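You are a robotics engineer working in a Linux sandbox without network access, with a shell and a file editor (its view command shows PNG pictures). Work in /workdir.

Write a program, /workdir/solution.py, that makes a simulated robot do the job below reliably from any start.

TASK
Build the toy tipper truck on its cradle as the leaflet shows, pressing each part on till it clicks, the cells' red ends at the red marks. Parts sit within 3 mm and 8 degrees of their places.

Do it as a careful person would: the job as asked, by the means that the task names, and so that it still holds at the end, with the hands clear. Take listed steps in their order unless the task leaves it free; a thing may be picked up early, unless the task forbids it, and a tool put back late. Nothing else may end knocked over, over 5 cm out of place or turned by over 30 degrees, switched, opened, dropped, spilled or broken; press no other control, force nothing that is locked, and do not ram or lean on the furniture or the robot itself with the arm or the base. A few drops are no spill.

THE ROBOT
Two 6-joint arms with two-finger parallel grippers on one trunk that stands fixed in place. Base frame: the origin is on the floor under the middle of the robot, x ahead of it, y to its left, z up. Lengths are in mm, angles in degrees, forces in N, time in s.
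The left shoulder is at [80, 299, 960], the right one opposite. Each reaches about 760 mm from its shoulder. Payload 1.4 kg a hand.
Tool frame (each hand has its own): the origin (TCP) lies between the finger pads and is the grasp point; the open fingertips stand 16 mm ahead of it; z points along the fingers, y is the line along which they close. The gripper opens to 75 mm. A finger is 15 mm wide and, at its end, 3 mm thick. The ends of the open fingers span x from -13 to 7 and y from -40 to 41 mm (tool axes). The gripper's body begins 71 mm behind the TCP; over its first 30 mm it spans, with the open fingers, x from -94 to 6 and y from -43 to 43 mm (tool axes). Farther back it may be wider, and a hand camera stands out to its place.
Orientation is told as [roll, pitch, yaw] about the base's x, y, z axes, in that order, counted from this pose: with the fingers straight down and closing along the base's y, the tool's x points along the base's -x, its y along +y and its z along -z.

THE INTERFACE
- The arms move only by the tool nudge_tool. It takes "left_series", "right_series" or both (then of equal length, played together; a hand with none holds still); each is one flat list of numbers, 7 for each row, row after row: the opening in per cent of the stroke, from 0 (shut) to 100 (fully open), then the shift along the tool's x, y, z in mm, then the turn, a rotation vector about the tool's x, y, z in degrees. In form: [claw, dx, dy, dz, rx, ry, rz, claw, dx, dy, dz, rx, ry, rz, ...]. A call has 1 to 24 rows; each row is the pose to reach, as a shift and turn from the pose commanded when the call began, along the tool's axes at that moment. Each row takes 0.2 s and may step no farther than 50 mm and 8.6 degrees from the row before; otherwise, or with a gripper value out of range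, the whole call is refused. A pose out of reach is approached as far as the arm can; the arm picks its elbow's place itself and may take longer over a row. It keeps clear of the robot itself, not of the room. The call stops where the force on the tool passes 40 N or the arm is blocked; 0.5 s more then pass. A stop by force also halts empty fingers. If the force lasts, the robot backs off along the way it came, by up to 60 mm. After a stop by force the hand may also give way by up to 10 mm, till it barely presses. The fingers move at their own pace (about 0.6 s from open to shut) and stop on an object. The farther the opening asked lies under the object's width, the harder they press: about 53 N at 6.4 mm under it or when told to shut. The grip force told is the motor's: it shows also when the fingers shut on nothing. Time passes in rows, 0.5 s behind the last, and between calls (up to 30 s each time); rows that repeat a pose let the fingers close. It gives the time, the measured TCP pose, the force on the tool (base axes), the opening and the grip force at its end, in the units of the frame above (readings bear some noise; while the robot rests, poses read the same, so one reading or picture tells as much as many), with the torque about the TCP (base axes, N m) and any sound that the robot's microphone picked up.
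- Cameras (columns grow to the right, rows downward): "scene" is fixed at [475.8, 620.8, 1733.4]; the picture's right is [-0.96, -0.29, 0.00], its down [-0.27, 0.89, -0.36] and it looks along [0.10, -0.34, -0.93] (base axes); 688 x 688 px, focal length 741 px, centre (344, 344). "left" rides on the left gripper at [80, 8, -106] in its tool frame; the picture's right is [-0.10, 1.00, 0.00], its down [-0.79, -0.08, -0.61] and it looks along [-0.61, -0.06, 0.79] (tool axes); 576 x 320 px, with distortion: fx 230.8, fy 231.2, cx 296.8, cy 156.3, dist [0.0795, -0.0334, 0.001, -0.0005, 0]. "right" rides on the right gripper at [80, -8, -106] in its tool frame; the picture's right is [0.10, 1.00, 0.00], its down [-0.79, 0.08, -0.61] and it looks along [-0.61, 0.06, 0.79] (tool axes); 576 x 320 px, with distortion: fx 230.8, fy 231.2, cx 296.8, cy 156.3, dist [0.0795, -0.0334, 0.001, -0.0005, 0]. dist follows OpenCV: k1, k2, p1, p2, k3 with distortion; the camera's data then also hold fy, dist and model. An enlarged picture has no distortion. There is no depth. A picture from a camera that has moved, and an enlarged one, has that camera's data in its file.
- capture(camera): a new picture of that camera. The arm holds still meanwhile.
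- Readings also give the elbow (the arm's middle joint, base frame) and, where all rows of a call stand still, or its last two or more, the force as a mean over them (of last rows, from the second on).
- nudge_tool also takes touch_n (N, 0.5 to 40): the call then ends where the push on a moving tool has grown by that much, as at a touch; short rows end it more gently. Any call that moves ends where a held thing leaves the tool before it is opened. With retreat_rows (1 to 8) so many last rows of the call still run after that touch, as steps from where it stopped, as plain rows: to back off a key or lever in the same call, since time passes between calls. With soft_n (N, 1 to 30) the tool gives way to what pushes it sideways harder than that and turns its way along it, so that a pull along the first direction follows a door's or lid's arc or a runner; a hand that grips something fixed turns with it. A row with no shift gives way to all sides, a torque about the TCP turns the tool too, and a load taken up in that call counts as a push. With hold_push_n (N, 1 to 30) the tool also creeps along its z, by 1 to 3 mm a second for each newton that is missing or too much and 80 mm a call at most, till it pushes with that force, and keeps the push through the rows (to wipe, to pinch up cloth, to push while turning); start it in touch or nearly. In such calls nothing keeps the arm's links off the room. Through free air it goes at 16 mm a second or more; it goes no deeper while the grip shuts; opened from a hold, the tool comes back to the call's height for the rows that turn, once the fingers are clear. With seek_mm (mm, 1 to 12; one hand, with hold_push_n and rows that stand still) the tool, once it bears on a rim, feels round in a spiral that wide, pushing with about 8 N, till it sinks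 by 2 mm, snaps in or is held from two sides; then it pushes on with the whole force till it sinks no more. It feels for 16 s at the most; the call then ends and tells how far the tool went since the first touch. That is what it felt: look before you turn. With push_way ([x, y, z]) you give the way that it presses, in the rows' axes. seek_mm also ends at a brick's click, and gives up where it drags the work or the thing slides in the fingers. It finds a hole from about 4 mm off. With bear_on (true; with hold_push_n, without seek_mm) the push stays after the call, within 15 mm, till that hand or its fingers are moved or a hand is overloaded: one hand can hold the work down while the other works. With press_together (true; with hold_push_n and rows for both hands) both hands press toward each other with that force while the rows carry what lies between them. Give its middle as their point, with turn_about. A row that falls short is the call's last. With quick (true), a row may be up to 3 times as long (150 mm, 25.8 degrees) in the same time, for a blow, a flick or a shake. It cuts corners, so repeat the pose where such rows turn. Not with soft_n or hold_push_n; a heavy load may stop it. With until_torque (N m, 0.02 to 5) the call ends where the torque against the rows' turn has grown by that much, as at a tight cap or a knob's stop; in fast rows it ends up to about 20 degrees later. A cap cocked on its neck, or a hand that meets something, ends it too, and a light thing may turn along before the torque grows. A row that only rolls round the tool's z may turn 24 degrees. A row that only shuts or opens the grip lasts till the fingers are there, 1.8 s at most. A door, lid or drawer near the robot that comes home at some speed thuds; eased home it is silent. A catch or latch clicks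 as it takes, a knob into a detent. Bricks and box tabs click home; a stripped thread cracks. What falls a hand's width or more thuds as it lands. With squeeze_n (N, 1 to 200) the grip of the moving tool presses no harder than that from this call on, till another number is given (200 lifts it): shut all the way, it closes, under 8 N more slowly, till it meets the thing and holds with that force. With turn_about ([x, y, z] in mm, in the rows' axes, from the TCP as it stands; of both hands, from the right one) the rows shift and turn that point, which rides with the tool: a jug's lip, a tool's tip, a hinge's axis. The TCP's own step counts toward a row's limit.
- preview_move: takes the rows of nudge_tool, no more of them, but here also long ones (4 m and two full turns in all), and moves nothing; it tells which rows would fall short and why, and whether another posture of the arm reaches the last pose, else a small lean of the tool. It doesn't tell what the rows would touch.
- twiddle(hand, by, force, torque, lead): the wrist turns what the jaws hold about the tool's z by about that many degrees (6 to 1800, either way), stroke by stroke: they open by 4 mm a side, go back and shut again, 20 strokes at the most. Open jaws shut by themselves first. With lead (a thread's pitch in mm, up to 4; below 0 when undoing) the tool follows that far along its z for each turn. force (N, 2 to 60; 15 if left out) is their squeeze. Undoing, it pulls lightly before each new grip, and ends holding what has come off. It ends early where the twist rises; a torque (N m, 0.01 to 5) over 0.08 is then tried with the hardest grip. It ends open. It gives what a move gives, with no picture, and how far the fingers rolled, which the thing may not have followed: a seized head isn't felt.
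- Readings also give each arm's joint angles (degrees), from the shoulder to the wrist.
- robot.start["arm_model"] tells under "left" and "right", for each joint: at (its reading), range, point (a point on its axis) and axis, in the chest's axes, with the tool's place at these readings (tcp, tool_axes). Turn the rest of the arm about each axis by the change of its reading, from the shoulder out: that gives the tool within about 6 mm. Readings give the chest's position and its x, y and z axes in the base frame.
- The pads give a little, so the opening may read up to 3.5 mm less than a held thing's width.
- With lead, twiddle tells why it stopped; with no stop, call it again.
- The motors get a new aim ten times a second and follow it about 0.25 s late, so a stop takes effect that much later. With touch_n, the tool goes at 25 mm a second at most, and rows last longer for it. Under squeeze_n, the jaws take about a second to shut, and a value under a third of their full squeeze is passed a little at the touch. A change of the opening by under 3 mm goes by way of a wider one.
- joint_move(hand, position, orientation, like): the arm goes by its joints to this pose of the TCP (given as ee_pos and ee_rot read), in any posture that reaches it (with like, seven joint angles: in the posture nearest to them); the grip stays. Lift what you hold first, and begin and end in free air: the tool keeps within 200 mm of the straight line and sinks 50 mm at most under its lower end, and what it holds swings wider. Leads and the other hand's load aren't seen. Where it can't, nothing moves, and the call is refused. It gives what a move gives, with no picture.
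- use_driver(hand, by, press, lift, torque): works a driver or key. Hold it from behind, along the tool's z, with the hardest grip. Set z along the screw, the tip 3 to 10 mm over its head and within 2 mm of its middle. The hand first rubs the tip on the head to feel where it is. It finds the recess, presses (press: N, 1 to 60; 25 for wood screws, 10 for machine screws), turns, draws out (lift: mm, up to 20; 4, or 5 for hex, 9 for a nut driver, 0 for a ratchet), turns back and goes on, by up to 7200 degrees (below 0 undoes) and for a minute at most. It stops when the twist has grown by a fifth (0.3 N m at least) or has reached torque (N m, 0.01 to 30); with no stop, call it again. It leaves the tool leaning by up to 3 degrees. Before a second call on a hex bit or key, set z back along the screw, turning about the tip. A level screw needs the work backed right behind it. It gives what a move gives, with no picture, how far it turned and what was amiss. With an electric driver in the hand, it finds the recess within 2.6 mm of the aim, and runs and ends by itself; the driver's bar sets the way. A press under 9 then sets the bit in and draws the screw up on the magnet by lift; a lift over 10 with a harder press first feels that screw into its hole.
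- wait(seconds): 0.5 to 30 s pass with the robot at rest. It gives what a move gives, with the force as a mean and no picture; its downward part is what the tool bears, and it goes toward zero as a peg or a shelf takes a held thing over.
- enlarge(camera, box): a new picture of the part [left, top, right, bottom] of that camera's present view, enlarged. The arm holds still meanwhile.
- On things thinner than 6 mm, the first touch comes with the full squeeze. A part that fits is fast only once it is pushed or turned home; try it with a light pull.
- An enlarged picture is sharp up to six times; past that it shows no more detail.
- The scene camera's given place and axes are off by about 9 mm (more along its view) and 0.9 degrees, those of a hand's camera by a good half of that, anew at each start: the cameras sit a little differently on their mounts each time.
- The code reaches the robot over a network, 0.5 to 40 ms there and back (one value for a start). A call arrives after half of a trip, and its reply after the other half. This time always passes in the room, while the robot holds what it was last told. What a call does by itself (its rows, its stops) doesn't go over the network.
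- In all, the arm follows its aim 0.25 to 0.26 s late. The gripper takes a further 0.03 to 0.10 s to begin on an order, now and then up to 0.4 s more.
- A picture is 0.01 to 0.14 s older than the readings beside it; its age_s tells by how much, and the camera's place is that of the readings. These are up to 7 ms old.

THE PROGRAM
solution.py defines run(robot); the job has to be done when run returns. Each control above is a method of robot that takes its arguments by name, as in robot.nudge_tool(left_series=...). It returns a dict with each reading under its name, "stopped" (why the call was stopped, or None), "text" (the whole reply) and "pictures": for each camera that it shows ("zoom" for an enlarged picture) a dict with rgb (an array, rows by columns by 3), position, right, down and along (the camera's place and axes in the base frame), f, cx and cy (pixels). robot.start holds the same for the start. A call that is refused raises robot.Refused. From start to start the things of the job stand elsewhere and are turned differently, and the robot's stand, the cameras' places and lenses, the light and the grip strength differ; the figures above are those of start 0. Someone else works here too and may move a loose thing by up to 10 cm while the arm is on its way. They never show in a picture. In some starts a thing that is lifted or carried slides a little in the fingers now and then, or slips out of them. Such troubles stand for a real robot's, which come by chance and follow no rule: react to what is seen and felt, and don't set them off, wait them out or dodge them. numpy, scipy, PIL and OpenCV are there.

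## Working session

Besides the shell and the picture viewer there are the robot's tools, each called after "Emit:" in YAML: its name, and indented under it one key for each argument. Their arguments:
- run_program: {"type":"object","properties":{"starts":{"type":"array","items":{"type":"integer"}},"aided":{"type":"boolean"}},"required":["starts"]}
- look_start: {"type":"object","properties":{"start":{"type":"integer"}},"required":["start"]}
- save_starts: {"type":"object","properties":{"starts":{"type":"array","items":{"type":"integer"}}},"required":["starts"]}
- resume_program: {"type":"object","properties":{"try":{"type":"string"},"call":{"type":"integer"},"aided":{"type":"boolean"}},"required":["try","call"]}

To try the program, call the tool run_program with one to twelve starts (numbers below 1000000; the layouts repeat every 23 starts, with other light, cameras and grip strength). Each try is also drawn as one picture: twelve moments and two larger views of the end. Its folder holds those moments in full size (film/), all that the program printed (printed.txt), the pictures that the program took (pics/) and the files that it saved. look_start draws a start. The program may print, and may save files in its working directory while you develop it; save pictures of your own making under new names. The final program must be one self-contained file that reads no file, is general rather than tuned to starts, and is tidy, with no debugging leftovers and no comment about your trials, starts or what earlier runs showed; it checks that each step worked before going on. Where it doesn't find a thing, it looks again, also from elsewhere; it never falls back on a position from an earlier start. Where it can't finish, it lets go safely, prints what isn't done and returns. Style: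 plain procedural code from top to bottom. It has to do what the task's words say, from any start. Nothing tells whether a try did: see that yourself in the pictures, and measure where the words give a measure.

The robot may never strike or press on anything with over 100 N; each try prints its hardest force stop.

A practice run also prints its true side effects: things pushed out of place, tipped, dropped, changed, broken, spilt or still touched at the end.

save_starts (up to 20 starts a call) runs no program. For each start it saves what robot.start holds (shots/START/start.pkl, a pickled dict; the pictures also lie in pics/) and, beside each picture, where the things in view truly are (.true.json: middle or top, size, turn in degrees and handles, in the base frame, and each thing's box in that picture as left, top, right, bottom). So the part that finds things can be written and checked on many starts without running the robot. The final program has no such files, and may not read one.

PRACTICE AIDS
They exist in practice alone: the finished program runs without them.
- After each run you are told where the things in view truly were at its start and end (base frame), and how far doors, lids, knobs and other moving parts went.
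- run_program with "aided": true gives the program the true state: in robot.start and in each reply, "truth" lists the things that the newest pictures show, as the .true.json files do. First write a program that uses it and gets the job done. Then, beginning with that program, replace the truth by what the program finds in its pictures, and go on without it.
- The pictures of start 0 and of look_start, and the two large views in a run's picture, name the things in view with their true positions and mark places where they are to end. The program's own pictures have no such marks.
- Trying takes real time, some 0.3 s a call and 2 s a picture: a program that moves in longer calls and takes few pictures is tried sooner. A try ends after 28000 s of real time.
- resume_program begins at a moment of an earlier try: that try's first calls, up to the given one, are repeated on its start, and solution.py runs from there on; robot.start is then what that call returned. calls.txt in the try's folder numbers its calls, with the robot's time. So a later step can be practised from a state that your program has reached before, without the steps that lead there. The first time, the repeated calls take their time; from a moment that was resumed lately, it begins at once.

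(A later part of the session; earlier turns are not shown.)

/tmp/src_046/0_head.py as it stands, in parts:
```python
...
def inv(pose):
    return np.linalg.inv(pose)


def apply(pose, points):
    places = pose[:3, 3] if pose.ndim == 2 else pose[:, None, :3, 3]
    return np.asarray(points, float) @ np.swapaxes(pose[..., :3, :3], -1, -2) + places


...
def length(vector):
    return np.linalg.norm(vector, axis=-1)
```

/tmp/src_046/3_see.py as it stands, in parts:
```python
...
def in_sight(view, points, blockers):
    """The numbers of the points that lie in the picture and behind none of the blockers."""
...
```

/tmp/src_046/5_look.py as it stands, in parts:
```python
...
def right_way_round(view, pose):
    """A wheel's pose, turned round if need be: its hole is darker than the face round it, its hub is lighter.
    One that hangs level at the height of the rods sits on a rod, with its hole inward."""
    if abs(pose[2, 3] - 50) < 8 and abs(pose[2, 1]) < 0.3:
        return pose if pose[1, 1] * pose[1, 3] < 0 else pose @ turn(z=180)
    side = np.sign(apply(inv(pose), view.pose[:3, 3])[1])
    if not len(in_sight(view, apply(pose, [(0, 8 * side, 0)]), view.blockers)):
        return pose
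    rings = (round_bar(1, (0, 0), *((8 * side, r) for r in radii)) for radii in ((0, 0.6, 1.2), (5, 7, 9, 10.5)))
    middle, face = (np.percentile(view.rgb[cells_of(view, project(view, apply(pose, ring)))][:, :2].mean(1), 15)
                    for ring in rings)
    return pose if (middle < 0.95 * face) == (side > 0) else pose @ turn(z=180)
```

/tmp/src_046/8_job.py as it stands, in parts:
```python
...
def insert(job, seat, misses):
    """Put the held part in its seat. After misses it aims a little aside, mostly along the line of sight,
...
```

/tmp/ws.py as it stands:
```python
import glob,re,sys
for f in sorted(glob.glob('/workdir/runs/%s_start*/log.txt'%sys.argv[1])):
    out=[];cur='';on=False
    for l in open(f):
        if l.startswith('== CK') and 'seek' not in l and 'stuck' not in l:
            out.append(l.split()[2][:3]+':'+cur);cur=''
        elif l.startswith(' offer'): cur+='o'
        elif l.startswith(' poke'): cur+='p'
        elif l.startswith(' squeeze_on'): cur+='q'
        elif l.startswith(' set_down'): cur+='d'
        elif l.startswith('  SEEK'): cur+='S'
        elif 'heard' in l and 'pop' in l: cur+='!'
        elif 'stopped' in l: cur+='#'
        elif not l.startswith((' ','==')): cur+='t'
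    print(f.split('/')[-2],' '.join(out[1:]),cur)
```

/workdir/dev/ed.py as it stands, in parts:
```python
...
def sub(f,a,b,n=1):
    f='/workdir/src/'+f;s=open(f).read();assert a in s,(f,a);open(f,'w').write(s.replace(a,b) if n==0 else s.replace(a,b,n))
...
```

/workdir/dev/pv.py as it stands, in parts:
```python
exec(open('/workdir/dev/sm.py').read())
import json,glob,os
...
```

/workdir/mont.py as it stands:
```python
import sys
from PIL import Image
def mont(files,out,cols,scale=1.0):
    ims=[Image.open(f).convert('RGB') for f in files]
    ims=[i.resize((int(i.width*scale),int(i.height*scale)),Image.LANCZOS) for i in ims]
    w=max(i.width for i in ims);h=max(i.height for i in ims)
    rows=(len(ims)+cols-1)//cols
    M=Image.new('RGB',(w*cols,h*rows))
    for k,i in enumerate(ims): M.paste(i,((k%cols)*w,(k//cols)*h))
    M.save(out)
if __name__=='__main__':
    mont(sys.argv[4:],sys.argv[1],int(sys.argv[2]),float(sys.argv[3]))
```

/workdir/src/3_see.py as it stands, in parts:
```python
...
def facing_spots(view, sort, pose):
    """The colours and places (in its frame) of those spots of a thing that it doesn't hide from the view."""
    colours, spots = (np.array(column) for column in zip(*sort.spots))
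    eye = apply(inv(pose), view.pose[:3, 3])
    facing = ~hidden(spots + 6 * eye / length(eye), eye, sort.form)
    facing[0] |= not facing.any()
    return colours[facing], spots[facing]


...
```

```bash
cd /workdir && python3 /tmp/ws.py 046 && cat lg.sh m.sh sm.sh
```

```text
046_start120 cha:o axl:op gea:do cel:o cel:do cov:o whe:to whe:o whe:o whe:o cab:o bed:t#do bea:o t
046_start121 cha:o axl:o!p gea:tdo cel:o cel:do cov:o whe:o whe:o whe:o whe:o cab:o bed:doooo bea:o tt
046_start122 cha:o axl:op gea:do cel:ttttd cel:tttd cel:tttd cel:tttd cel:o ttttt
046_start123 cha:o axl:o##p gea:do cel:o cel:o cov:o whe:#tSdtttttttttttttt tt
046_start124 cha:tSo axl:op gea:do cel:o cel:do cov:o whe:o whe:o!q whe:o whe:o cab:o bed:tdo bea:o t
046_start125 cha:o axl:op gea:do cel:o cel:do cov:o whe:o whe:oq whe:o whe:o cab:o bed:do bea:o t
046_start126 cha:o axl:op gea:do cel:o cel:do cov:do whe:o whe:o whe:o whe:o cab:do bed:do bea:op t
046_start127 cha:o axl:op gea:do cel:o cel:do cov:o whe:o whe:o!q whe:o whe:o cab:o bed:do bea:o t
046_start138 cha:o axl:op gea:do cel:o cel:do cov:o whe:o whe:ooo!q whe:o whe:o!q cab:o bed:do bea:##o t
046_start142 cha:o axl:o gea:do cel:o cel:do cov:o whe:o whe:totoooooodottttt whe:tttSdtStStStStStStStStStSt tt
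046_start165 cha:o axl:o gea:dop cel:o cel:do cov:o whe:o whe:tootoootd whe:otttStt whe:ttttt whe:tttStt whe:ttotttStt whe:ttdooot!d whe:oooooood#tSttt tt
046_start188 cha:o axl:o!p gea:dop cel:o cel:do cov:o whe:o whe:tttd whe:otttStt whe:ttdtStStStStStStStStStStStSt tt
#!/bin/bash
# lg.sh RUN [from-pattern] [lines] : log without fit lines ; V=1 keeps them
f=/workdir/runs/$1/log.txt
if [ -n "$V" ]; then c="cat"; else c="grep -v ^..o[0-9]"; fi
if [ -n "$2" ]; then $c $f | grep -A${3:-40} -m1 -e "$2" | cut -c1-190; else $c $f | cut -c1-190; fi
#!/bin/bash
# m.sh RUN cols scale files...
r=$1;c=$2;s=$3;shift 3;fs=();for f in "$@"; do fs+=($(ls /workdir/runs/$r/$f*.jpg)); done
python3 /workdir/mont.py /workdir/v/a.png $c $s "${fs[@]}"
#!/bin/bash
# condensed log
grep -v "^..o[0-9]\|^ spot \|^ press\[\|^ go_in\|spot_fallen\|^ changes\|look_over\|heard: snap" runs/$1/log.txt | sed -e 's/ up \[[^]]*\]//' -e 's/ q \[[^]]*\]//' -e 's/  */ /g' -e 's/choose_grip/cg/' -e 's/press_home/ph/' -e 's/clock.*real/real/' | cut -c1-${2:-120}
```

```bash
cd /workdir && for s in 120 121 122; do echo "#### $s"; grep -A22 "FORCED ASKEW" runs/046_start$s/log.txt | cut -c1-220 | grep -v "^  o[0-9]* locate " | head -70; done
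```

```text
#### 120
FORCED ASKEW [ 4.1 -1.7 -1.2]
  o154 <genexpr> share 0.46 n 1891 d [-0.6 -2.2  4.1  0.1 -0.1 -0.3] 0.6s
  o155 <genexpr> share 0.46 n 1890 d [-0.5 -1.9  3.6  0.2 -0.2 -0.4] 0.7s
 pose_askew[353] no 
 choose_grip[354] wheel at [189.  -41.3  27.5] h 0 up [0. 0. 1.]: N [-0. -4. -5.] az 90 tilt 36 lie None 
 grasp[364] True width 42.7 in hand [-1.2 -0.  -0.7  0.  -0.1 -0. ] q [ 29.   30.6 118.2  -3.9  80.4 -15.1] 25s
  o160 locate_hand share 0.37 n 1042 d [-1.3 -0.1  2.3  0.3 -0.   0.1] 1.0s
  o161 locate_hand share 0.38 n 1043 d [-1.3 -0.1  2.3  0.3 -0.1  0.1] 0.3s
  o162 locate_truck share 0.31 n 682 d [ 0.2 -0.2  0.   0.   0.   0. ] 0.2s
  o165 locate_hand share 0.41 n 885 d [ 0.   0.1  0.   0.  -0.  -0. ] 0.2s
  o166 locate_hand share 0.41 n 889 d [-0.2  0.  -0.2  0.2  0.  -0.1] 0.2s
  o167 locate_truck share 0.35 n 529 d [ 0.   0.2  0.   0.   0.  -0.3] 0.4s
  o170 locate_hand share 0.42 n 808 d [ 1.8  1.  -0.4  0.  -0.1 -0.3] 0.2s
  o171 locate_truck share 0.37 n 452 d [ 0.   0.1  0.   0.   0.  -0.2] 0.2s
--
FORCED ASKEW [4.6 0.5 2.8]
  o273 <genexpr> share 0.18 n 2057 d [-1.2 -1.3  5.6  0.1 -0.1  1.4] 0.6s
  o274 <genexpr> share 0.46 n 2085 d [ 7.9 -1.9  8.   0.4 -2.2  0.7] 1.5s
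 pose_askew[577] ASKEW [ 8.8  0.  43.   0.4 -2.2  0.7] 
 grasp[586] True width 50.9 in hand [-0.6  0.   0.3  0.   0.1 -0. ] q [ 27.6  52.2  58.6  56.8 124.2  67.1] 16s
 go_in[593] off [-0.7 -0.8  5.2] 
  [594] the left tool went since the first touch: [2.8, 1.1, -5.9] | stopped in row 1 (left hand): it sank and bears again, or is held from two sides; the commanded pose is now the measured one
 let_go[597] opening 65 
 lower_to[597] [66.  0. 58.  0.  0.  0.] 67s
  o277 <genexpr> share 0.46 n 2014 d [-0.8 -2.   3.8  0.3 -0.1 -0.2] 0.6s
  o278 <genexpr> share 0.46 n 2013 d [-0.8 -2.   4.   0.4 -0.2 -0.2] 0.9s
 pose_askew[601] no 
 choose_grip[602] bed at [-198.6   26.4   20.9] h 1 up [0. 0. 1.]: N [58.6 -6.  33. ] az 96 tilt 56 lie (0, 0) 
 grasp[611] True width 2.2 in hand [-1.2 -0.7  0.2 -5.   0.1 -3.3] q [ -3.4  67.9  55.9   7.3  56.8 -28.7] 15s
#### 121
FORCED ASKEW [-5.3 -0.2 -0.4]
  o050 <genexpr> share 0.15 n 1947 d [ 0.8 -2.9  8.5  0.1  0.   0.2] 0.5s
  o051 <genexpr> share 0.47 n 1960 d [-2.9  3.2 11.4  5.8  2.2 -0.7] 0.6s
 pose_askew[149] ASKEW [-3.9  5.9 43.   5.8  2.2 -0.7] 
 grasp[159] True width 53.0 in hand [ 0.4  0.  -0.1  0.   0.1 -0. ] q [ 20.7  56.   61.7  46.  115.   61.4] 25s
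 go_in[162] off [ 0.7 -0.9 -0.2] 
  [163] the left tool went since the first touch: [-0.1, -0.7, 0.8]
 let_go[166] opening 67 
 lower_to[166] [ 0.  0. 40.  0.  0.  0.] 55s
  o054 <genexpr> share 0.45 n 1914 d [ 0.8 -2.   5.1  0.2  0.2 -0.7] 0.5s
  o055 <genexpr> share 0.46 n 1912 d [ 0.6 -1.7  4.1  0.4  0.7 -0.5] 0.9s
 pose_askew[171] no 
 choose_grip[172] gearbox at [ -76.4 -204.5   11.6] h 91 up [0. 0. 1.]: N [-6.   0.  12.5] az -0 tilt 20 lie (0, 0) 
 grasp[181] True width 25.1 in hand [-2.2  0.  -0.8  0.  -0.2  0. ] q [-13.1  48.3  83.6  40.3  72.  -56.6] 19s
--
FORCED ASKEW [-4.2  0.5  2.5]
  o358 <genexpr> share 0.45 n 1900 d [ 0.6 -1.8  4.7  0.2  0.4  1. ] 0.6s
  o359 <genexpr> share 0.47 n 1921 d [ 0.5 -1.7  4.7  0.2  0.6  1. ] 0.8s
 pose_askew[775] no 
The truck is built.
#### 122
FORCED ASKEW [ 4.8 -1.6  2.4]
  o074 <genexpr> share 0.12 n 1836 d [-3.7 -3.9  4.1  0.  -0.2  0.2] 0.4s
  o075 <genexpr> share 0.43 n 1737 d [ 5.7 -2.3  4.5 -5.  -2.2  2.4] 0.6s
 pose_askew[198] ASKEW [ 6.9 -0.7 43.  -5.  -2.2  2.4] 
 grasp[208] True width 52.9 in hand [-0.5  0.  -0.3 -0.  -0.1  0. ] q [ 28.5  61.   55.5  54.  136.1  70.5] 24s
 go_in[213] off [-2.   3.4  5.1] 
  [214] the left tool went since the first touch: [3.9, 0.9, -1.0]
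 let_go[217] opening 67 
 lower_to[217] [ 0.  0. 40.  0.  0.  0.] 55s
  o078 <genexpr> share 0.12 n 1786 d [-1.   0.7  0.8  0.1  0.1 -0.7] 0.6s
  o079 <genexpr> share 0.15 n 1851 d [-4.5 -2.8  4.4  0.8  0.4 -1.3] 0.8s
 pose_askew[222] no 
 choose_grip[223] cell at [ 170.6 -163.5   12.5] h 0 up [0. 0. 1.]: N [ 5.  -0.  -3.5] az 180 tilt 28 lie None 
 grasp[233] True width 12.6 in hand [-0.9  0.  -2.  -0.   0.5 -0. ] q [ 30.2  25.4 126.3  19.9 115.   74.2] 17s
  o084 locate_hand share 0.15 n 1387 d [-1.3 -1.1  1.4  0.   0.1  0.3] 0.6s
  o085 locate_hand share 0.16 n 1423 d [-0.6 -1.   4.1  0.   0.4  0.5] 0.5s
cell: the truck doesn't show as it should
```

```bash
cd /workdir && V=1 ./lg.sh 046_start123 "CK cover1" 110 | grep -v "o0 second" | cut -c1-170
```

```text
== CK cover1 call 305 clock 436.1 real 844
  o143 <genexpr> share 0.42 n 1976 d [ 0.7 -2.9  7.5  0.1  0.2 -0. ] 0.6s
  o144 <genexpr> share 0.43 n 1927 d [ 0.2 -2.   5.1  0.3  1.   0.2] 0.7s
 pose_askew[309] no 
 choose_grip[310] wheel at [188.8 -41.6  27.5] h 0 up [0. 0. 1.]: N [-0. -4. -5.] az 90 tilt 36 lie None 
  o145 locate share 0.54 n 240 d [ 1.4  2.1  3.2 -0.4 -0.   0.1] 0.3s
  o146 locate share 0.56 n 280 d [ 0.3 -0.5  1.8 -0.3  0.   0.1] 0.3s
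 grasp[321] True width 42.6 in hand [-1.5 -0.   0.7  0.   0.2 -0. ] q [ 28.7  28.5 121.5  -7.1  79.5 -10. ] 26s
  o147 locate share 0.53 n 323 d [-0.  -0.2  0.8 -0.3  0.   0.1] 0.3s
  o148 locate share 0.56 n 324 d [-0.1 -0.9  0.9 -0.7  0.1  0.4] 0.3s
  o149 locate_hand share 0.36 n 958 d [-0.3  1.2  0.8  0.1 -0.   0.1] 1.0s
  o150 locate_hand share 0.36 n 960 d [-0.2  1.5  0.6  0.2 -0.   0.2] 0.3s
  o151 locate_truck share 0.35 n 590 d [-0.2 -0.  -0.  -0.   0.   0.3] 0.2s
  o152 locate share 0.56 n 323 d [-0.  -0.3  0.  -0.2  0.   0.1] 0.2s
  o153 locate share 0.57 n 324 d [-0.1 -0.7  0.1 -0.3  0.   0.2] 0.4s
  o154 locate_hand share 0.43 n 784 d [ 0.1  0.  -0.   0.  -0.   0. ] 0.2s
  o155 locate_truck share 0.43 n 407 d [-0.2  0.4 -0.   0.  -0.  -0. ] 0.2s
  [330] stopped in row 6 (left hand): the held thing left the tool; the commanded pose is now the measured one
wheel: the wheel left the fingers
 changes [1887, 1687, 55]
 spot_fallen[338] ['0.53 [205. -60.  27.] [0. 0. 1.]', '0.51 [174. -46.  27.] [0. 0. 1.]']
 spot_fallen[339] ['1.22 [ 63. -95.   8.] [0. 1. 0.]', '1.22 [ 63. -95.   8.] [0. 1. 0.]']
 spot_fallen[340] ['0.23 [192.   1.  67.] [ 0. -0.  1.]', '0.20 [180.   1.  67.] [-0.   0.3  1. ]']
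  o156 locate_hand share 0.37 n 1070 d [ 0.7 -1.4 -0.4 -0.2 -0.1  0.2] 1.0s
  o157 locate_hand share 0.38 n 1073 d [ 1.  -1.5 -0.7  0.   0.   0.2] 0.4s
 look_over N [ 62.6 -91.9  67.3] az 123 tilt 6
 spot_fallen[346] ['1.21 [ 63. -95.   8.] [0. 1. 0.]', '1.18 [ 63. -95.   8.] [0. 1. 0.]']
 make_sure[346] 2.29 [ 62. -95.   8.] up [0. 1. 0.] 23s
  SEEK[346] wheel lost False at [ 62.3 -94.8   8.2] up [0. 1. 0.] h -147 58s TRUE [((62.0, -95.0, 8.0), -1, 180)]
== CK seek347 call 347 clock 504.7 real 982
 choose_grip[347] wheel at [ 62.3 -94.8   8.2] h -147 up [0. 1. 0.]: W N [  65.8 -100.3   12.2] az 123 tilt 0 lie (90, 0) 
  o158 locate share 0.64 n 205 d [ 0.  -1.1  1.  -0.1 -0.  -0. ] 0.3s
  o159 locate share 0.63 n 210 d [ 1.3 -1.1 -0.8 -0.3 -0.1  0. ] 0.5s
 grasp[356] True width 42.9 in hand [1.  0.  0.2 0.  0.4 0. ] q [12.7 55.7 69.5 52.2 88.7  3.7] 17s
  o160 locate share 0.57 n 240 d [-0.7  1.1  1.   0.1  0.3 -0. ] 0.2s
  o161 locate share 0.61 n 240 d [-0.7  1.1  1.1  0.   0.6 -0.4] 0.3s
  o162 locate share 0.66 n 240 d [-0.   0.   0.   0.1  0.1 -0. ] 0.2s
  o163 locate share 0.67 n 240 d [ 0.  -0.  -0.   0.3  0.1 -0.5] 0.3s
 go_in[365] off [ 0.6 -1.1  0.4] 
 press[366] F [ 0.  0. -2.] off [ 0.7 -1.2  0.1 -0.  -0.1  0.2] 
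 let_go[369] opening 57 
 lower_to[369] [  45.5 -187.5    8.2   59.8   82.3   82.3] 15s
 set_down[369] (90, 0) tool N [  38.9 -190.1   53.8] az 18 tilt 0 30s
 choose_grip[369] wheel at [  45.5 -187.5    8.2] h 108 up [0. 1. 0.]: W N [  45.7 -187.4    9. ] az -162 tilt 51 lie (0, 0) 
  o164 locate share 0.66 n 192 d [ 1.1 -0.7  0.8 -0.2 -0.2  0. ] 0.3s
  o165 locate share 0.58 n 209 d [ 1.5  0.9  0.2  0.1 -0.2  0. ] 0.4s
wheel: the wheel was moved
 choose_grip[382] wheel at [  48.1 -187.3    8.2] h -72 up [ 0. -1.  0.]: W N [  40.2 -189.8   12.8] az 18 tilt -36 lie (0, 0) 
  o166 locate share 0.48 n 240 d [-1.  -1.   2.3  0.  -0.  -0. ] 0.9s
 grasp[388] False width 59.7  10s
 choose_grip[388] wheel at [  47.1 -188.3    8.2] h 108 up [-0.  1.  0.]: W N [  47.3 -188.3    9. ] az -162 tilt 51 lie (0, 0) 
  o167 locate share 0.65 n 194 d [ 0.4  0.8  0.9 -0.2  0.1  0. ] 0.8s
  o168 locate share 0.58 n 207 d [ 0.6 -0.   0.3  0.  -0.3  0. ] 0.7s
wheel: the wheel was moved
 choose_grip[401] wheel at [  48.1 -187.6    8.2] h -72 up [ 0. -1.  0.]: W N [  40.2 -190.1   16.8] az 18 tilt -35 lie (0, 0) 
  o169 locate share 0.51 n 241 d [-0.4 -0.3  2.3  0.  -0.  -0. ] 0.3s
 grasp[407] False width 60.1  9s
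 choose_grip[407] wheel at [  47.8 -187.8    8.2] h 108 up [-0.  1.  0.]: W N [  47.9 -187.8    9. ] az -162 tilt 50 lie (0, 0) 
  o170 locate share 0.67 n 190 d [-0.9 -0.5  0.7  0.   0.3  0. ] 0.3s
  o171 locate share 0.58 n 211 d [ 1.8 -0.4  0.4  0.  -0.2 -0. ] 0.4s
wheel: the wheel was moved
 choose_grip[420] wheel at [  48.7 -188.7    8.2] h -72 up [ 0. -1.  0.]: W N [  40.8 -191.3   12.8] az 18 tilt -36 lie (0, 0) 
  o172 locate share 0.50 n 240 d [-1.3 -0.7  2.5 -0.  -0.   0. ] 0.3s
 grasp[426] False width 60.2  10s
 choose_grip[426] wheel at [  47.3 -189.5    8.2] h 108 up [-0.  1.  0.]: W N [  47.5 -189.4    9. ] az -162 tilt 50 lie (0, 0) 
  o173 locate share 0.66 n 193 d [-0.2  0.   0.9 -0.1  0.3 -0. ] 0.2s
  o174 locate share 0.58 n 207 d [ 1.7  0.2  0.3  0.3 -0.1 -0. ] 0.4s
wheel: the wheel was moved
 choose_grip[439] wheel at [  48.8 -189.3    8.2] h -72 up [ 0. -1.  0.]: W N [  41.  -191.8   12.8] az 18 tilt -36 lie (0, 0) 
  o175 locate share 0.50 n 240 d [-1.7 -1.3  2.2  0.  -0.   0. ] 0.4s
 grasp[445] False width 59.8  10s
 choose_grip[445] wheel at [  47.2 -190.6    8.2] h 108 up [-0.  1.  0.]: W N [  47.4 -190.5    9. ] az -162 tilt 51 lie (0, 0) 
  o176 locate share 0.65 n 195 d [ 0.9  1.1  0.7 -0.2  0.1 -0. ] 0.2s
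  o177 locate share 0.58 n 208 d [ 1.7 -0.7  0.4  0.1 -0.2 -0. ] 0.6s
wheel: the wheel was moved
 choose_grip[458] wheel at [  49.8 -190.1    8.2] h -72 up [ 0. -1.  0.]: W N [  42.  -192.6   12.8] az 18 tilt -36 lie (0, 0) 
  o178 locate share 0.49 n 241 d [-2.4 -1.3  2.3  0.  -0.  -0. ] 0.3s
 grasp[464] False width 60.1  10s
 choose_grip[464] wheel at [  47.5 -191.4    8.2] h 108 up [-0.  1.  0.]: W N [  47.7 -191.4    9. ] az -162 tilt 50 lie (0, 0) 
  o179 locate share 0.66 n 192 d [ 1.1  0.9  0.9 -0.1  0.2  0. ] 0.4s
  o180 locate share 0.58 n 207 d [ 0.9  0.2  0.4  0.1 -0.2  0. ] 0.3s
wheel: the wheel was moved
 choose_grip[478] wheel at [  49.4 -190.3    8.2] h -72 up [ 0. -1.  0.]: W N [  41.6 -192.8   12.8] az 18 tilt -35 lie (0, 0) 
  o181 locate share 0.49 n 240 d [-1.5 -0.9  2.4  0.  -0.   0. ] 0.3s
 grasp[484] False width 59.7  10s
 choose_grip[484] wheel at [  48.  -191.2    8.2] h 108 up [-0.  1.  0.]: W N [  48.1 -191.1    9. ] az -162 tilt 50 lie (0, 0) 
  o182 locate share 0.67 n 193 d [ 0.4  0.7  0.8 -0.1  0.3 -0. ] 0.2s
  o183 locate share 0.58 n 210 d [ 1.3 -0.7  0.3  0.2 -0.3 -0. ] 0.3s
wheel: the wheel was moved
 choose_grip[497] wheel at [  49.7 -191.2    8.2] h -72 up [ 0. -1.  0.]: W N [  41.9 -193.7   12.8] az 18 tilt -36 lie (0, 0) 
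  o184 locate share 0.48 n 240 d [-1.9 -0.9  2.4 -0.  -0.   0. ] 0.3s
 grasp[503] False width 59.8  10s
 choose_grip[503] wheel at [  47.9 -192.1    8.2] h 108 up [-0.  1.  0.]: W N [  48. -192.    9.] az -162 tilt 51 lie (0, 0) 
  o185 locate share 0.65 n 193 d [ 0.3  0.3  0.7 -0.2  0.2  0. ] 0.3s
  o186 locate share 0.58 n 210 d [ 1.9 -0.7  0.4  0.1 -0.3 -0. ] 0.5s
wheel: the wheel was moved
 choose_grip[516] wheel at [  50.  -192.5    8.2] h -72 up [ 0. -1.  0.]: W N [  42.1 -195.    12.8] az 18 tilt -36 lie (0, 0) 
```

```bash
cd /workdir && ./sm.sh 046_start142 170 | sed -n '/CK wheel1/,$p' | head -70; ./sm.sh 046_start165 170 | sed -n '/CK wheel1/,$p' | head -40
```

```text
== CK wheel1 call 371 real 1048
 pose_askew[375] no 
 cg[376] wheel at [188.7 19.1 27.5] h 0: N [-0. -4. -5.] az 90 tilt 40 lie None 
 grasp[381] False width 59.6 11s
 cg[381] wheel at [190.2 22.4 27.5] h -180: N [ 0. -5.5 -3. ] az -90 tilt 52 lie None 
 grasp[394] True width 42.7 in hand [-1.2 0. -0.8 -0. 0.2 0. ] 26s
wheel: the truck doesn't show as it should
 offer[434] 32 calls aside [0. 0. 0.] miss [-0.4 -0.7 -1.6 -0.1 -0. -0.2] 87s
 ph[442] clicked False 
 how_far_out[443] 15.5 
wheel: the wheel lies badly in the fingers
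 offer[467] 11 calls aside [-0.6 0. 1.2] miss [-0.1 0.2 -0.3 0.2 0.1 0.2] 27s
 ph[475] clicked False 
 how_far_out[476] 11.0 
 offer[506] 27 calls aside [ 0.5 0. -1.2] miss [-0.6 -2.7 -1.8 -0.4 -0.1 0.2] 75s
 ph[514] clicked False 
 how_far_out[515] 19.2 
 offer[521] 3 calls aside [-1.1 0. 2.4] miss [-0.5 2.8 0.6 0.5 0.2 -0.4] 9s
 ph[528] clicked False 
 how_far_out[529] 6.8 
 offer[542] 10 calls aside [1.1 0. 0.5] miss [-0.6 -2.1 0.2 -0.1 0.2 0.2] 47s
 ph[550] clicked False 
 how_far_out[551] 17.5 
 offer[564] 10 calls aside [-1.1 0. -0.5] miss [ 1.1 -1.2 -0.9 -0.4 -0.1 -0.1] 29s
 ph[571] clicked False 
 how_far_out[572] 8.6 
 offer[604] 29 calls aside [ 1.2 0. -2.3] miss [ 2.2 -0.6 -4.1 -0.6 -0.4 -0.3] 182s
 ph[612] clicked False 
 how_far_out[613] 18.3 
 let_go[630] opening 56 
 lower_to[630] [ 191. -33.4 27.5 0.2 -1.6 -180. ] 24s
 set_down[630] (0, 0) tool N [187.4 -23.3 67.4] az 91 tilt 52 41s
 cg[630] wheel at [191. -33.4 27.5] h -180: N [ 0. -5.5 -4. ] az -90 tilt 58 lie None 
 grasp[645] True width 42.6 in hand [ 1.1 0. 0. -0. 0.2 0. ] 26s
 offer[681] 34 calls aside [0. 0. 0.] miss [ 2. 3. 2.9 0.1 -0.1 -0.4] 120s
 ph[687] clicked False 
 how_far_out[688] 4.1 
 let_go[693] opening 49 12s
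 review[696] lost False off [-0.1 4.3 0.4 -2.5 -0. 0.6] 
wheel: the fingers can't get at the wheel
wheel: the fingers can't get at the wheel
 cg[702] wheel at [-62.1 40.1 50. ] h -179: N [ 0. 0. -5.] az -90 tilt 52 lie (0, 0) 
wheel: the hand can't reach there
wheel: the fingers can't get at the wheel
wheel: the fingers can't get at the wheel
 TRUE chassis [-0.4 -0.1 40. 0. ] 0 [('wheel', '[ 59.6 -36.7 10. 0. ]', 90), ('wheel', '[-62. 41.1 9. 8. ]', 101)]
== CK wheel1_716 call 716 real 2065
 pose_askew[720] no 
wheel: the fingers can't get at the wheel
wheel: the fingers can't get at the wheel
 cg[727] wheel at [-62.1 42.6 50. ] h 179: N [ 0. -2.6 -6.1] az -90 tilt 60 lie (0, 0) 
wheel: the wheel isn't where it was
 make_sure[754] 1.55 [-62. 40. 48.] 17s
 SEEK[754] wheel lost False at [-61.6 40.3 48.1] h 179 45s TRUE [((-62.0, 41.0, 49.0), 6, 102)]
== CK seek755 call 755 real 2159
 cg[755] wheel at [-61.6 40.3 48.1] h 179: N [-0. 7.9 -8.1] az -90 tilt 60 lie (0, 0) 
 grasp[793] True width 45.2 in hand [ 9.7 0. 4.8 -0. 1.4 0. ] 113s
 let_go[810] opening 59 
 lower_to[810] [ 191. -33.4 27.5 0.2 -1.6 -180. ] 30s
 set_down[810] (0, 0) tool N [190.2 -40.5 71.9] az 90 tilt 61 49s
 cg[810] wheel at [191. -33.4 27.5] h -180: N [ 0. -5.5 -4. ] az -90 tilt 58 lie None 
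wheel: the wheel isn't where it was
 make_sure[831] 1.50 [-67. 46. 42.] 19s
 make_sure[837] 1.53 [ 329. -113. 22.] 27s
 SEEK[837] wheel lost False at [ 329.4 -112.7 22. ] h -0 92s TRUE [((-64.0, 56.0, 15.0), 19, 159), ((320.0, -128.0, 22.0), -1, 84)]
== CK seek838 call 838 real 2433
 cg[838] wheel at [ 329.4 -112.7 22. ] h -0: N [-0. -4. -5.] az 90 tilt 28 lie (0, 0) 
wheel: the wheel isn't where it was
 make_sure[860] 1.55 [-65. 58. 22.] 20s
 make_sure[866] 1.65 [ 330. -109. 22.] 30s
== CK wheel1 call 365 real 1014
 pose_askew[369] no 
 cg[370] wheel at [189.9 19. 27.5] h -1: N [-0. -4. -5.] az 90 tilt 40 lie None 
 grasp[375] False width 59.4 12s
 cg[375] wheel at [189.5 19.1 27.5] h -180: N [ 0. -5.5 -3. ] az -90 tilt 52 lie None 
 grasp[384] True width 42.6 in hand [-0.6 0. 1.8 -0. 0.2 0. ] 17s
wheel: the wheel doesn't show in the fingers
 offer[407] 13 calls aside [0. 0. 0.] miss [ 1.3 0.7 0.4 0.3 0.2 -0.3] 49s
 ph[415] clicked False 
 how_far_out[416] 11.3 
 offer[422] 3 calls aside [-0.7 0. 1.1] miss [ 0.2 0.5 0.6 -0.2 -0.1 -0.2] 9s
 ph[430] clicked False 
 how_far_out[431] 9.6 
wheel: the wheel lies badly in the fingers
 offer[474] 30 calls aside [ 0.7 0. -1.1] miss [ 2. 0.2 -1.5 -0.2 -0.1 -0.4] 87s
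 ph[482] clicked False 
 how_far_out[483] 10.6 
 offer[503] 17 calls aside [-1.4 0. 2.2] miss [-0.5 -0.7 1.7 -0. 0. -0. ] 49s
 ph[510] clicked False 
 how_far_out[511] 8.4 
 offer[518] 4 calls aside [1. 0. 0.6] miss [-0.1 -0.4 -1. -0.1 0.1 -0.1] 14s
 ph[525] clicked False 
 how_far_out[526] 14.4 
wheel: the wheel lies badly in the fingers
 let_go[549] opening 57 
 lower_to[549] [190.8 -36.6 27.5 -0.3 2.4 179.6] 31s
 set_down[549] (0, 0) tool N [189.9 -29.6 71.2] az 90 tilt 52 45s
 TRUE chassis [-1.1 -0.9 40. 1. ] 0 [('wheel', '[ 59.7 -37. 10. -1. ]', 90)]
== CK wheel1_550 call 550 real 1549
 pose_askew[554] no 
 cg[555] wheel at [190.8 -36.5 27.5] h 180: N [ 0. -5.5 -5. ] az -90 tilt 58 lie None 
 grasp[567] True width 43.0 in hand [ 1.3 -0. -0.9 -0. 0.1 0. ] 23s
 offer[603] 34 calls aside [0. 0. 0.] miss [ 2.4 -1.3 -2.8 -0.5 -0.4 -0.1] 183s
 ph[608] clicked False 10s
 how_far_out[609] 1.4 
 let_go[614] opening 51 15s
 review[617] lost False off [ 0.7 3. -0.1 -1.4 -0. 0.5] 
wheel: the fingers can't get at the wheel
wheel: the fingers can't get at the wheel
 cg[623] wheel at [-61.1 40.5 49.8] h -179: N [ 0. 0. -5.] az -90 tilt 52 lie (0, 0) 
```

```bash
cd /workdir && ./m.sh 046_start123 2 1.3 o158 o159 o164 o165 o166 o167 && grep -n "wheel" src/2_parts.py | head -20; ls runs/046_start123/pics | wc -l
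```

```text
77:def wheel_solids():
135:    wheel=kind(wheel_solids(), patch("black", (0,), (0, -3, 3), 21) + patch("black", (-14, 14), (-3, 3), 16)
143:PARTS = ["chassis", "axle", "gearbox"] + 2 * ["cell"] + ["cover"] + 4 * ["wheel"] + ["cab", "bed", "beacon"]
148:            wheel=[(90, 0), (-90, 0)], cab=[(0, -90), (0, 99), (90, 0), (-90, 0), (0, 180)],
150:AXES = dict(cell=0, wheel=1, beacon=2)
155:               wheel=[(0, 44, (0, y, 0)) for y in (0, -5, 5, -9, 9)] + [(1, 16, (0, 0, 12))],
191:    if name == "wheel":
306
```

View /workdir/v/a.png

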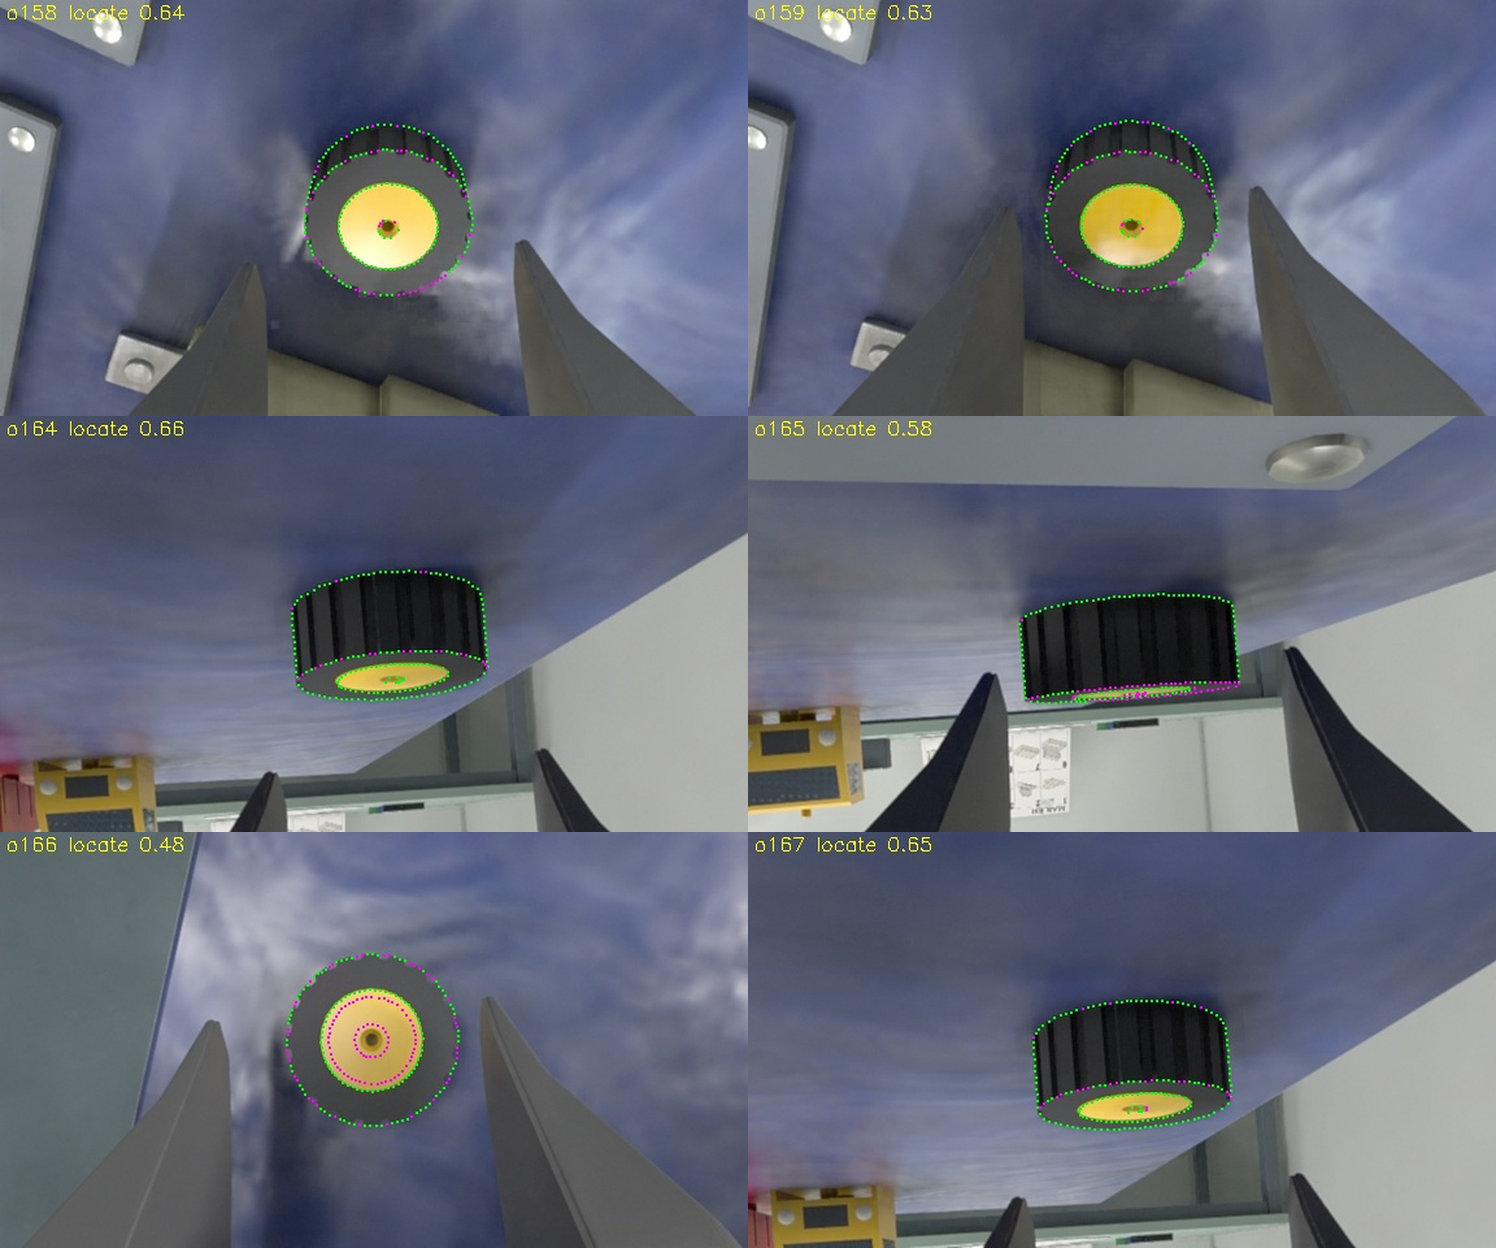

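```bash
cd /workdir && python3 - <<'E'
import sys;sys.path.insert(0,'/workdir/dev')
from ed import *
sub('5_look.py','''    side = np.sign(apply(inv(pose), view.pose[:3, 3])[1])
    if not len(in_sight(view, apply(pose, [(0, 8 * side, 0)]), view.blockers)):
        return pose''','''    eye = apply(inv(pose), view.pose[:3, 3])
    side, edge_on = np.sign(eye[1]), abs(eye[1]) < 0.25 * length(eye)
    if edge_on or not len(in_sight(view, apply(pose, [(0, 8 * side, 0)]), view.blockers)):
        return pose''')
E
V=1 ./lg.sh 046_start165 "CK wheel1_550" 70 | cut -c1-170; echo; ./lg.sh 046_start142 "set_down.630" 22; echo;  ./lg.sh 046_start188 "CK wheel1 " 42
```

```text
== CK wheel1_550 call 550 clock 793.5 real 1549
  o230 <genexpr> share 0.45 n 1974 d [-0.6 -3.1  5.   0.3 -0.2  0.5] 0.5s
  o231 <genexpr> share 0.48 n 2039 d [-0.6 -3.1  4.9  0.4 -0.5  0.4] 0.7s
 pose_askew[554] no 
 choose_grip[555] wheel at [190.8 -36.5  27.5] h 180 up [-0.  0.  1.]: N [ 0.  -5.5 -5. ] az -90 tilt 58 lie None 
  o232 locate share 0.58 n 252 d [-1.1  1.3  6.6  1.5  0.2  0.6] 0.5s
  o233 locate share 0.68 n 176 d [ 0.7 -0.3  2.1 -0.  -0.   0.2] 0.3s
  o234 locate share 0.68 n 175 d [ 0.5  0.1  1.6  0.  -0.  -0.2] 0.3s
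 grasp[567] True width 43.0 in hand [ 1.3 -0.  -0.9 -0.   0.1  0. ] q [ 23.8  35.6 132.3 -38.2  71.4 -12.5] 23s
  o235 locate share 0.66 n 217 d [-0.1  0.   0.2  0.  -0.  -0. ] 0.4s
  o236 locate share 0.67 n 217 d [-0.1 -0.   0.4  0.9 -0.1 -0.1] 0.5s
  o237 locate_hand share 0.44 n 801 d [ 0.4 -3.5  1.  -0.6 -0.7  0.4] 0.7s
  o238 locate_truck share 0.48 n 715 d [-0.  -0.   0.  -0.   0.   0.1] 0.2s
  o239 locate_hand share 0.55 n 958 d [-0.4 -0.6  0.1 -0.   0.1  0.1] 1.3s
  o240 locate_truck share 0.57 n 893 d [-0.1 -0.1  0.  -0.   0.   0. ] 0.6s
  o241 locate_hand share 0.57 n 919 d [ 0.5  0.7  0.8  0.1  0.2 -0.1] 0.9s
  o242 locate_truck share 0.60 n 775 d [-0.   0.2 -0.  -0.   0.   0.3] 0.3s
  o243 locate_hand share 0.58 n 971 d [-0.1 -0.1  0.1  0.1  0.1 -0. ] 0.6s
  o244 locate_truck share 0.60 n 869 d [ 0.  -0.2  0.   0.  -0.  -0.1] 0.2s
  o245 locate_hand share 0.59 n 941 d [ 0.6  0.4  0.1  0.1  0.1 -0.2] 0.4s
  o246 locate_truck share 0.62 n 838 d [ 0.  -0.2  0.   0.  -0.  -0.2] 0.2s
  o247 locate_hand share 0.64 n 913 d [ 0.7  0.3 -0.6  0.   0.  -0.1] 0.5s
  o248 locate_truck share 0.64 n 810 d [ 0. -0.  0.  0. -0. -0.] 0.3s
 offer[603] 34 calls aside [0. 0. 0.] miss [ 2.4 -1.3 -2.8 -0.5 -0.4 -0.1] q [  3.5  69.6  51.2  14.4  56.1 -27.8] 183s
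 press[606] F [ 0.  -3.  -0.3] off [-1.9 -3.8 -0.2 -0.4 -0.4  0.3] 
 press[607] F [ 0.  -6.  -0.6] off [-2.3 -1.7  0.1 -0.1  0.6  0. ] 
 press[608] F [  0. -10.  -1.] off [-2.8 -3.2 -1.8 -0.6  0.6  0.2] 
 press_home[608] clicked False 10s
  o249 how_far_out share 0.45 n 906 d [-2.2 -4.5 -1.4  0.2 -0.   0.7] 0.6s
 how_far_out[609] 1.4 
 let_go[614] opening 51 15s
  o250 locate_hand share 0.41 n 468 d [-0.5  1.   2.1  0.3  0.2  0. ] 0.2s
  o251 locate_hand share 0.43 n 468 d [-0.6  0.9  2.2  0.5  0.2  0.1] 0.2s
  o252 locate_truck share 0.43 n 464 d [-0.   0.2 -0.  -0.   0.   0.1] 0.2s
  o253 locate share 0.61 n 113 d [ 0.6  3.  -0.5 -1.4 -0.   0.6] 0.2s
 review[617] lost False off [ 0.7  3.  -0.1 -1.4 -0.   0.5] 
wheel: the fingers can't get at the wheel
wheel: the fingers can't get at the wheel
 choose_grip[623] wheel at [-61.1  40.5  49.8] h -179 up [0. 0. 1.]: N [ 0.  0. -5.] az -90 tilt 52 lie (0, 0) 
  o254 locate share 0.60 n 117 d [-1.7  1.5  0.2  0.4 -0.3  0.1] 0.3s
  o255 locate share 0.32 n 16 d [ 1.7  0.1 -1.7  0.1 -0.   0.1] 0.2s
wheel: the wheel isn't where it was
 changes [2358, 1462, 602, 199]
 spot_fallen[638] ['0.66 [189. -77.  26.] [-0.   0.2  1. ]', '0.56 [206. -75.  26.] [-0.   0.3  1. ]']
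 spot_fallen[639] ['1.01 [-62.  39.  50.] [0.1 0.  1. ]', '0.98 [-62.  39.  50.] [0. 0. 1.]']
 spot_fallen[640] ['0.49 [47. -6. 85.] [-0.  0.  1.]', '0.43 [82.  6. 80.] [-0.  -0.1  1. ]']
  o256 locate_hand share 0.42 n 810 d [-1.9  3.5  2.   0.7  0.2  0.2] 0.4s
  o257 locate_hand share 0.46 n 802 d [-2.1  3.8  1.9  0.5  0.1  0.2] 0.4s
 look_over N [-40.8  16.   90.1] az 123 tilt 44
 spot_fallen[647] ['0.54 [-61.  40.  55.] [0.1 0.9 0.5]', '0.48 [-61.  16.  69.] [-0.1  0.7  0.7]']
  o0 second 0.68 [-61.  40.  49.] [0.1 0.  1. ] h 179
  o0 second 0.71 [-62.  41.  49.] [0. 0. 1.] h 178
  o0 second 0.70 [-62.  41.  49.] [-0.  0.  1.] h 178
  o0 second 0.52 [-64.  48.  22.] [0. 0. 1.] h 177
  o0 second 0.52 [-64.  48.  22.] [0. 0. 1.] h 177
  o0 second -0.06 [-64.  48.  22.] [0. 0. 1.] h 179
  o0 second -0.06 [-64.  48.  22.] [0. 0. 1.] h 179
  o0 second 0.33 [-48.  28.  80.] [-0.  -0.1  1. ] h -86
  o0 second 0.61 [-58.  40.  56.] [-0.   0.9  0.5] h -25
  o0 second 0.38 [-59.  21.  68.] [0.  0.8 0.6] h 1
  o0 second 0.52 [-57.  38.  61.] [-0.   0.9  0.4] h -0
  o0 second -0.12 [-65.  53.  21.] [0.1 0.7 0.7] h 87
  o0 second 0.47 [-69.  34.  63.] [0.  0.9 0.5] h 0
  o0 second 0.26 [-58.  65.  24.] [0.  0.5 0.9] h 98
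 make_sure[647] 1.69 [-62.  41.  49.] up [0. 0. 1.] 19s
  o258 locate_hand share 0.26 n 1217 d [ 3.1  4.6  3.3  0.3 -0.  -0.4] 1.4s
  o259 locate_hand share 0.30 n 1215 d [ 3.2  5.9  2.4  0.3  0.1 -0.2] 0.7s
 look_over N [187.9 -64.5  73.9] az 103 tilt 24
 spot_fallen[653] ['0.48 [173. -62.  27.] [0. 0. 1.]', '0.36 [194. -90.  24.] [-0.   0.3  1. ]']
  o0 second 0.43 [188. -84.  23.] [-0.   0.5  0.9] h -1
  o0 second 0.45 [206. -79.  24.] [0.  0.6 0.8] h 0

 set_down[630] (0, 0) tool N [187.4 -23.3  67.4] az 91 tilt 52 41s
 choose_grip[630] wheel at [191.  -33.4  27.5] h -180 up [-0.  0.  1.]: N [ 0.  -5.5 -4. ] az -90 tilt 58 lie None 
 grasp[645] True width 42.6 in hand [ 1.1  0.   0.  -0.   0.2  0. ] q [ 23.9  34.8 133.  -37.7  71.5 -13.1] 26s
 offer[681] 34 calls aside [0. 0. 0.] miss [ 2.   3.   2.9  0.1 -0.1 -0.4] q [  3.3  68.2  55.   11.9  56.  -27.8] 120s
 press[686] F [ 0.  -3.  -0.3] off [-2.1 -1.   0.4 -0.1  0.3  0.5] 
 press[687] F [ 0.  -6.  -0.6] off [-3.9 -3.5 -1.3 -0.5  0.2  0.5] 
 press_home[687] clicked False 
 how_far_out[688] 4.1 
 let_go[693] opening 49 12s
 review[696] lost False off [-0.1  4.3  0.4 -2.5 -0.   0.6] 
wheel: the fingers can't get at the wheel
wheel: the fingers can't get at the wheel
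 choose_grip[702] wheel at [-62.1  40.1  50. ] h -179 up [0.  0.1 1. ]: N [ 0.  0. -5.] az -90 tilt 52 lie (0, 0) 
wheel: the hand can't reach there
wheel: the fingers can't get at the wheel
wheel: the fingers can't get at the wheel
  TRUE chassis [-0.4 -0.1 40.   0. ] 0 [('wheel', '[ 59.6 -36.7  10.    0. ]', 90), ('wheel', '[-62.   41.1   9.    8. ]', 101)]
== CK wheel1_716 call 716 clock 1068.6 real 2065
 pose_askew[720] no 
wheel: the fingers can't get at the wheel
wheel: the fingers can't get at the wheel
 choose_grip[727] wheel at [-62.1  42.6  50. ] h 179 up [0.  0.1 1. ]: N [ 0.  -2.6 -6.1] az -90 tilt 60 lie (0, 0) 
wheel: the wheel isn't where it was

== CK wheel1 call 388 clock 555.5 real 1087
 pose_askew[392] no 
 choose_grip[393] wheel at [188.6  19.1  27.5] h 1 up [0. 0. 1.]: N [-0. -4. -5.] az 90 tilt 40 lie None 
 grasp[398] False width 59.6  9s
 choose_grip[398] wheel at [190.8  22.4  27.5] h -180 up [-0. -0.  1.]: N [ 0.  -5.5 -3. ] az -90 tilt 52 lie None 
 grasp[407] True width 42.6 in hand [ 0.6  0.   1.2 -0.   0.2  0. ] q [ 27.6  41.4 112.3 -20.   75.4 -11.4] 11s
wheel: the wheel lies badly in the fingers
wheel: the truck doesn't show as it should
wheel: the truck doesn't show as it should
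 go_in[443] off [0.6 1.  4.1] 
 press[444] F [ 0.  0. -2.] off [ 1.   0.9  2.8  0.4 -0.1 -0.1] 
 let_go[447] opening 57 
 lower_to[447] [190.2 -33.8  27.5  -0.1   1.  179.8] 18s
 set_down[447] (0, 0) tool N [190.3 -25.4  72.8] az 89 tilt 53 28s
  TRUE chassis [-1.1 -0.9 40.   1. ] 0 [('wheel', '[ 59.7 -37.   10.   -1. ]', 90)]
== CK wheel1_448 call 448 clock 645.3 real 1222
 pose_askew[452] no 
 choose_grip[453] wheel at [190.2 -33.8  27.5] h 180 up [-0.  0.  1.]: N [ 0.  -5.5 -4. ] az -90 tilt 58 lie None 
 grasp[464] True width 42.8 in hand [ 0.6  0.  -1.  -0.   0.1  0. ] q [ 25.   36.3 129.5 -35.8  73.4 -11.6] 16s
 offer[499] 33 calls aside [0. 0. 0.] miss [ 1.  -4.3 -4.6 -0.9 -0.9 -0. ] q [  3.7  69.   52.5  12.8  56.5 -27.5] 87s
 press[503] F [ 0.  -3.  -0.3] off [-0.7 -2.8  0.  -0.1  0.3 -0.2] 
 press[504] F [ 0.  -6.  -0.6] off [-1.5 -0.4 -0.9  0.1  1.  -0.4] 
 press[505] F [  0. -10.  -1.] off [-1.7 -2.2 -1.1 -0.3  1.  -0.4] 
 press_home[505] clicked False 
 how_far_out[506] 1.5 
 let_go[511] opening 49 11s
 review[514] lost False off [ 1.   3.8 -0.4 -1.4  0.   1.1] 
wheel: the fingers can't get at the wheel
wheel: the fingers can't get at the wheel
 choose_grip[520] wheel at [-61.4  42.9  49. ] h -179 up [0. 0. 1.]: N [ 0.  0. -5.] az -90 tilt 52 lie (0, 0) 
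wheel: the wheel isn't where it was
 changes [1625, 978, 500, 126]
 spot_fallen[535] ['0.59 [168. -53.  29.] [0.  0.3 0.9]', '0.57 [191. -75.  26.] [0.  0.3 1. ]']
 spot_fallen[536] ['0.95 [-61.  41.  50.] [0.1 0.  1. ]', '0.94 [-61.  41.  50.] [0. 0. 1.]']
 look_over N [-41.6  20.7  85. ] az 124 tilt 45
 spot_fallen[544] ['0.53 [-61.  41.  49.] [0.1 0.8 0.6]', '0.39 [-59.  35.  59.] [-0.   0.8  0.5]']
 make_sure[544] 1.68 [-63.  44.  48.] up [0.1 0.  1. ] 14s
 look_over N [181.5 -63.3  77.5] az 105 tilt 24
 spot_fallen[550] ['0.32 [170. -91.  23.] [0.  0.3 1. ]', '0.28 [171. -46.  29.] [0.  0.2 1. ]']
 make_sure[550] 1.06 [173. -99.  18.] up [-0.   0.5  0.9] 22s
  SEEK[550] wheel lost False at [-62.7  43.8  48.1] up [0.1 0.  1. ] h 178 73s TRUE [((-62.0, 39.0, 50.0), -1, 92)]
== CK seek551 call 551 clock 801.9 real 1471
wheel: the fingers can't get at the wheel
```

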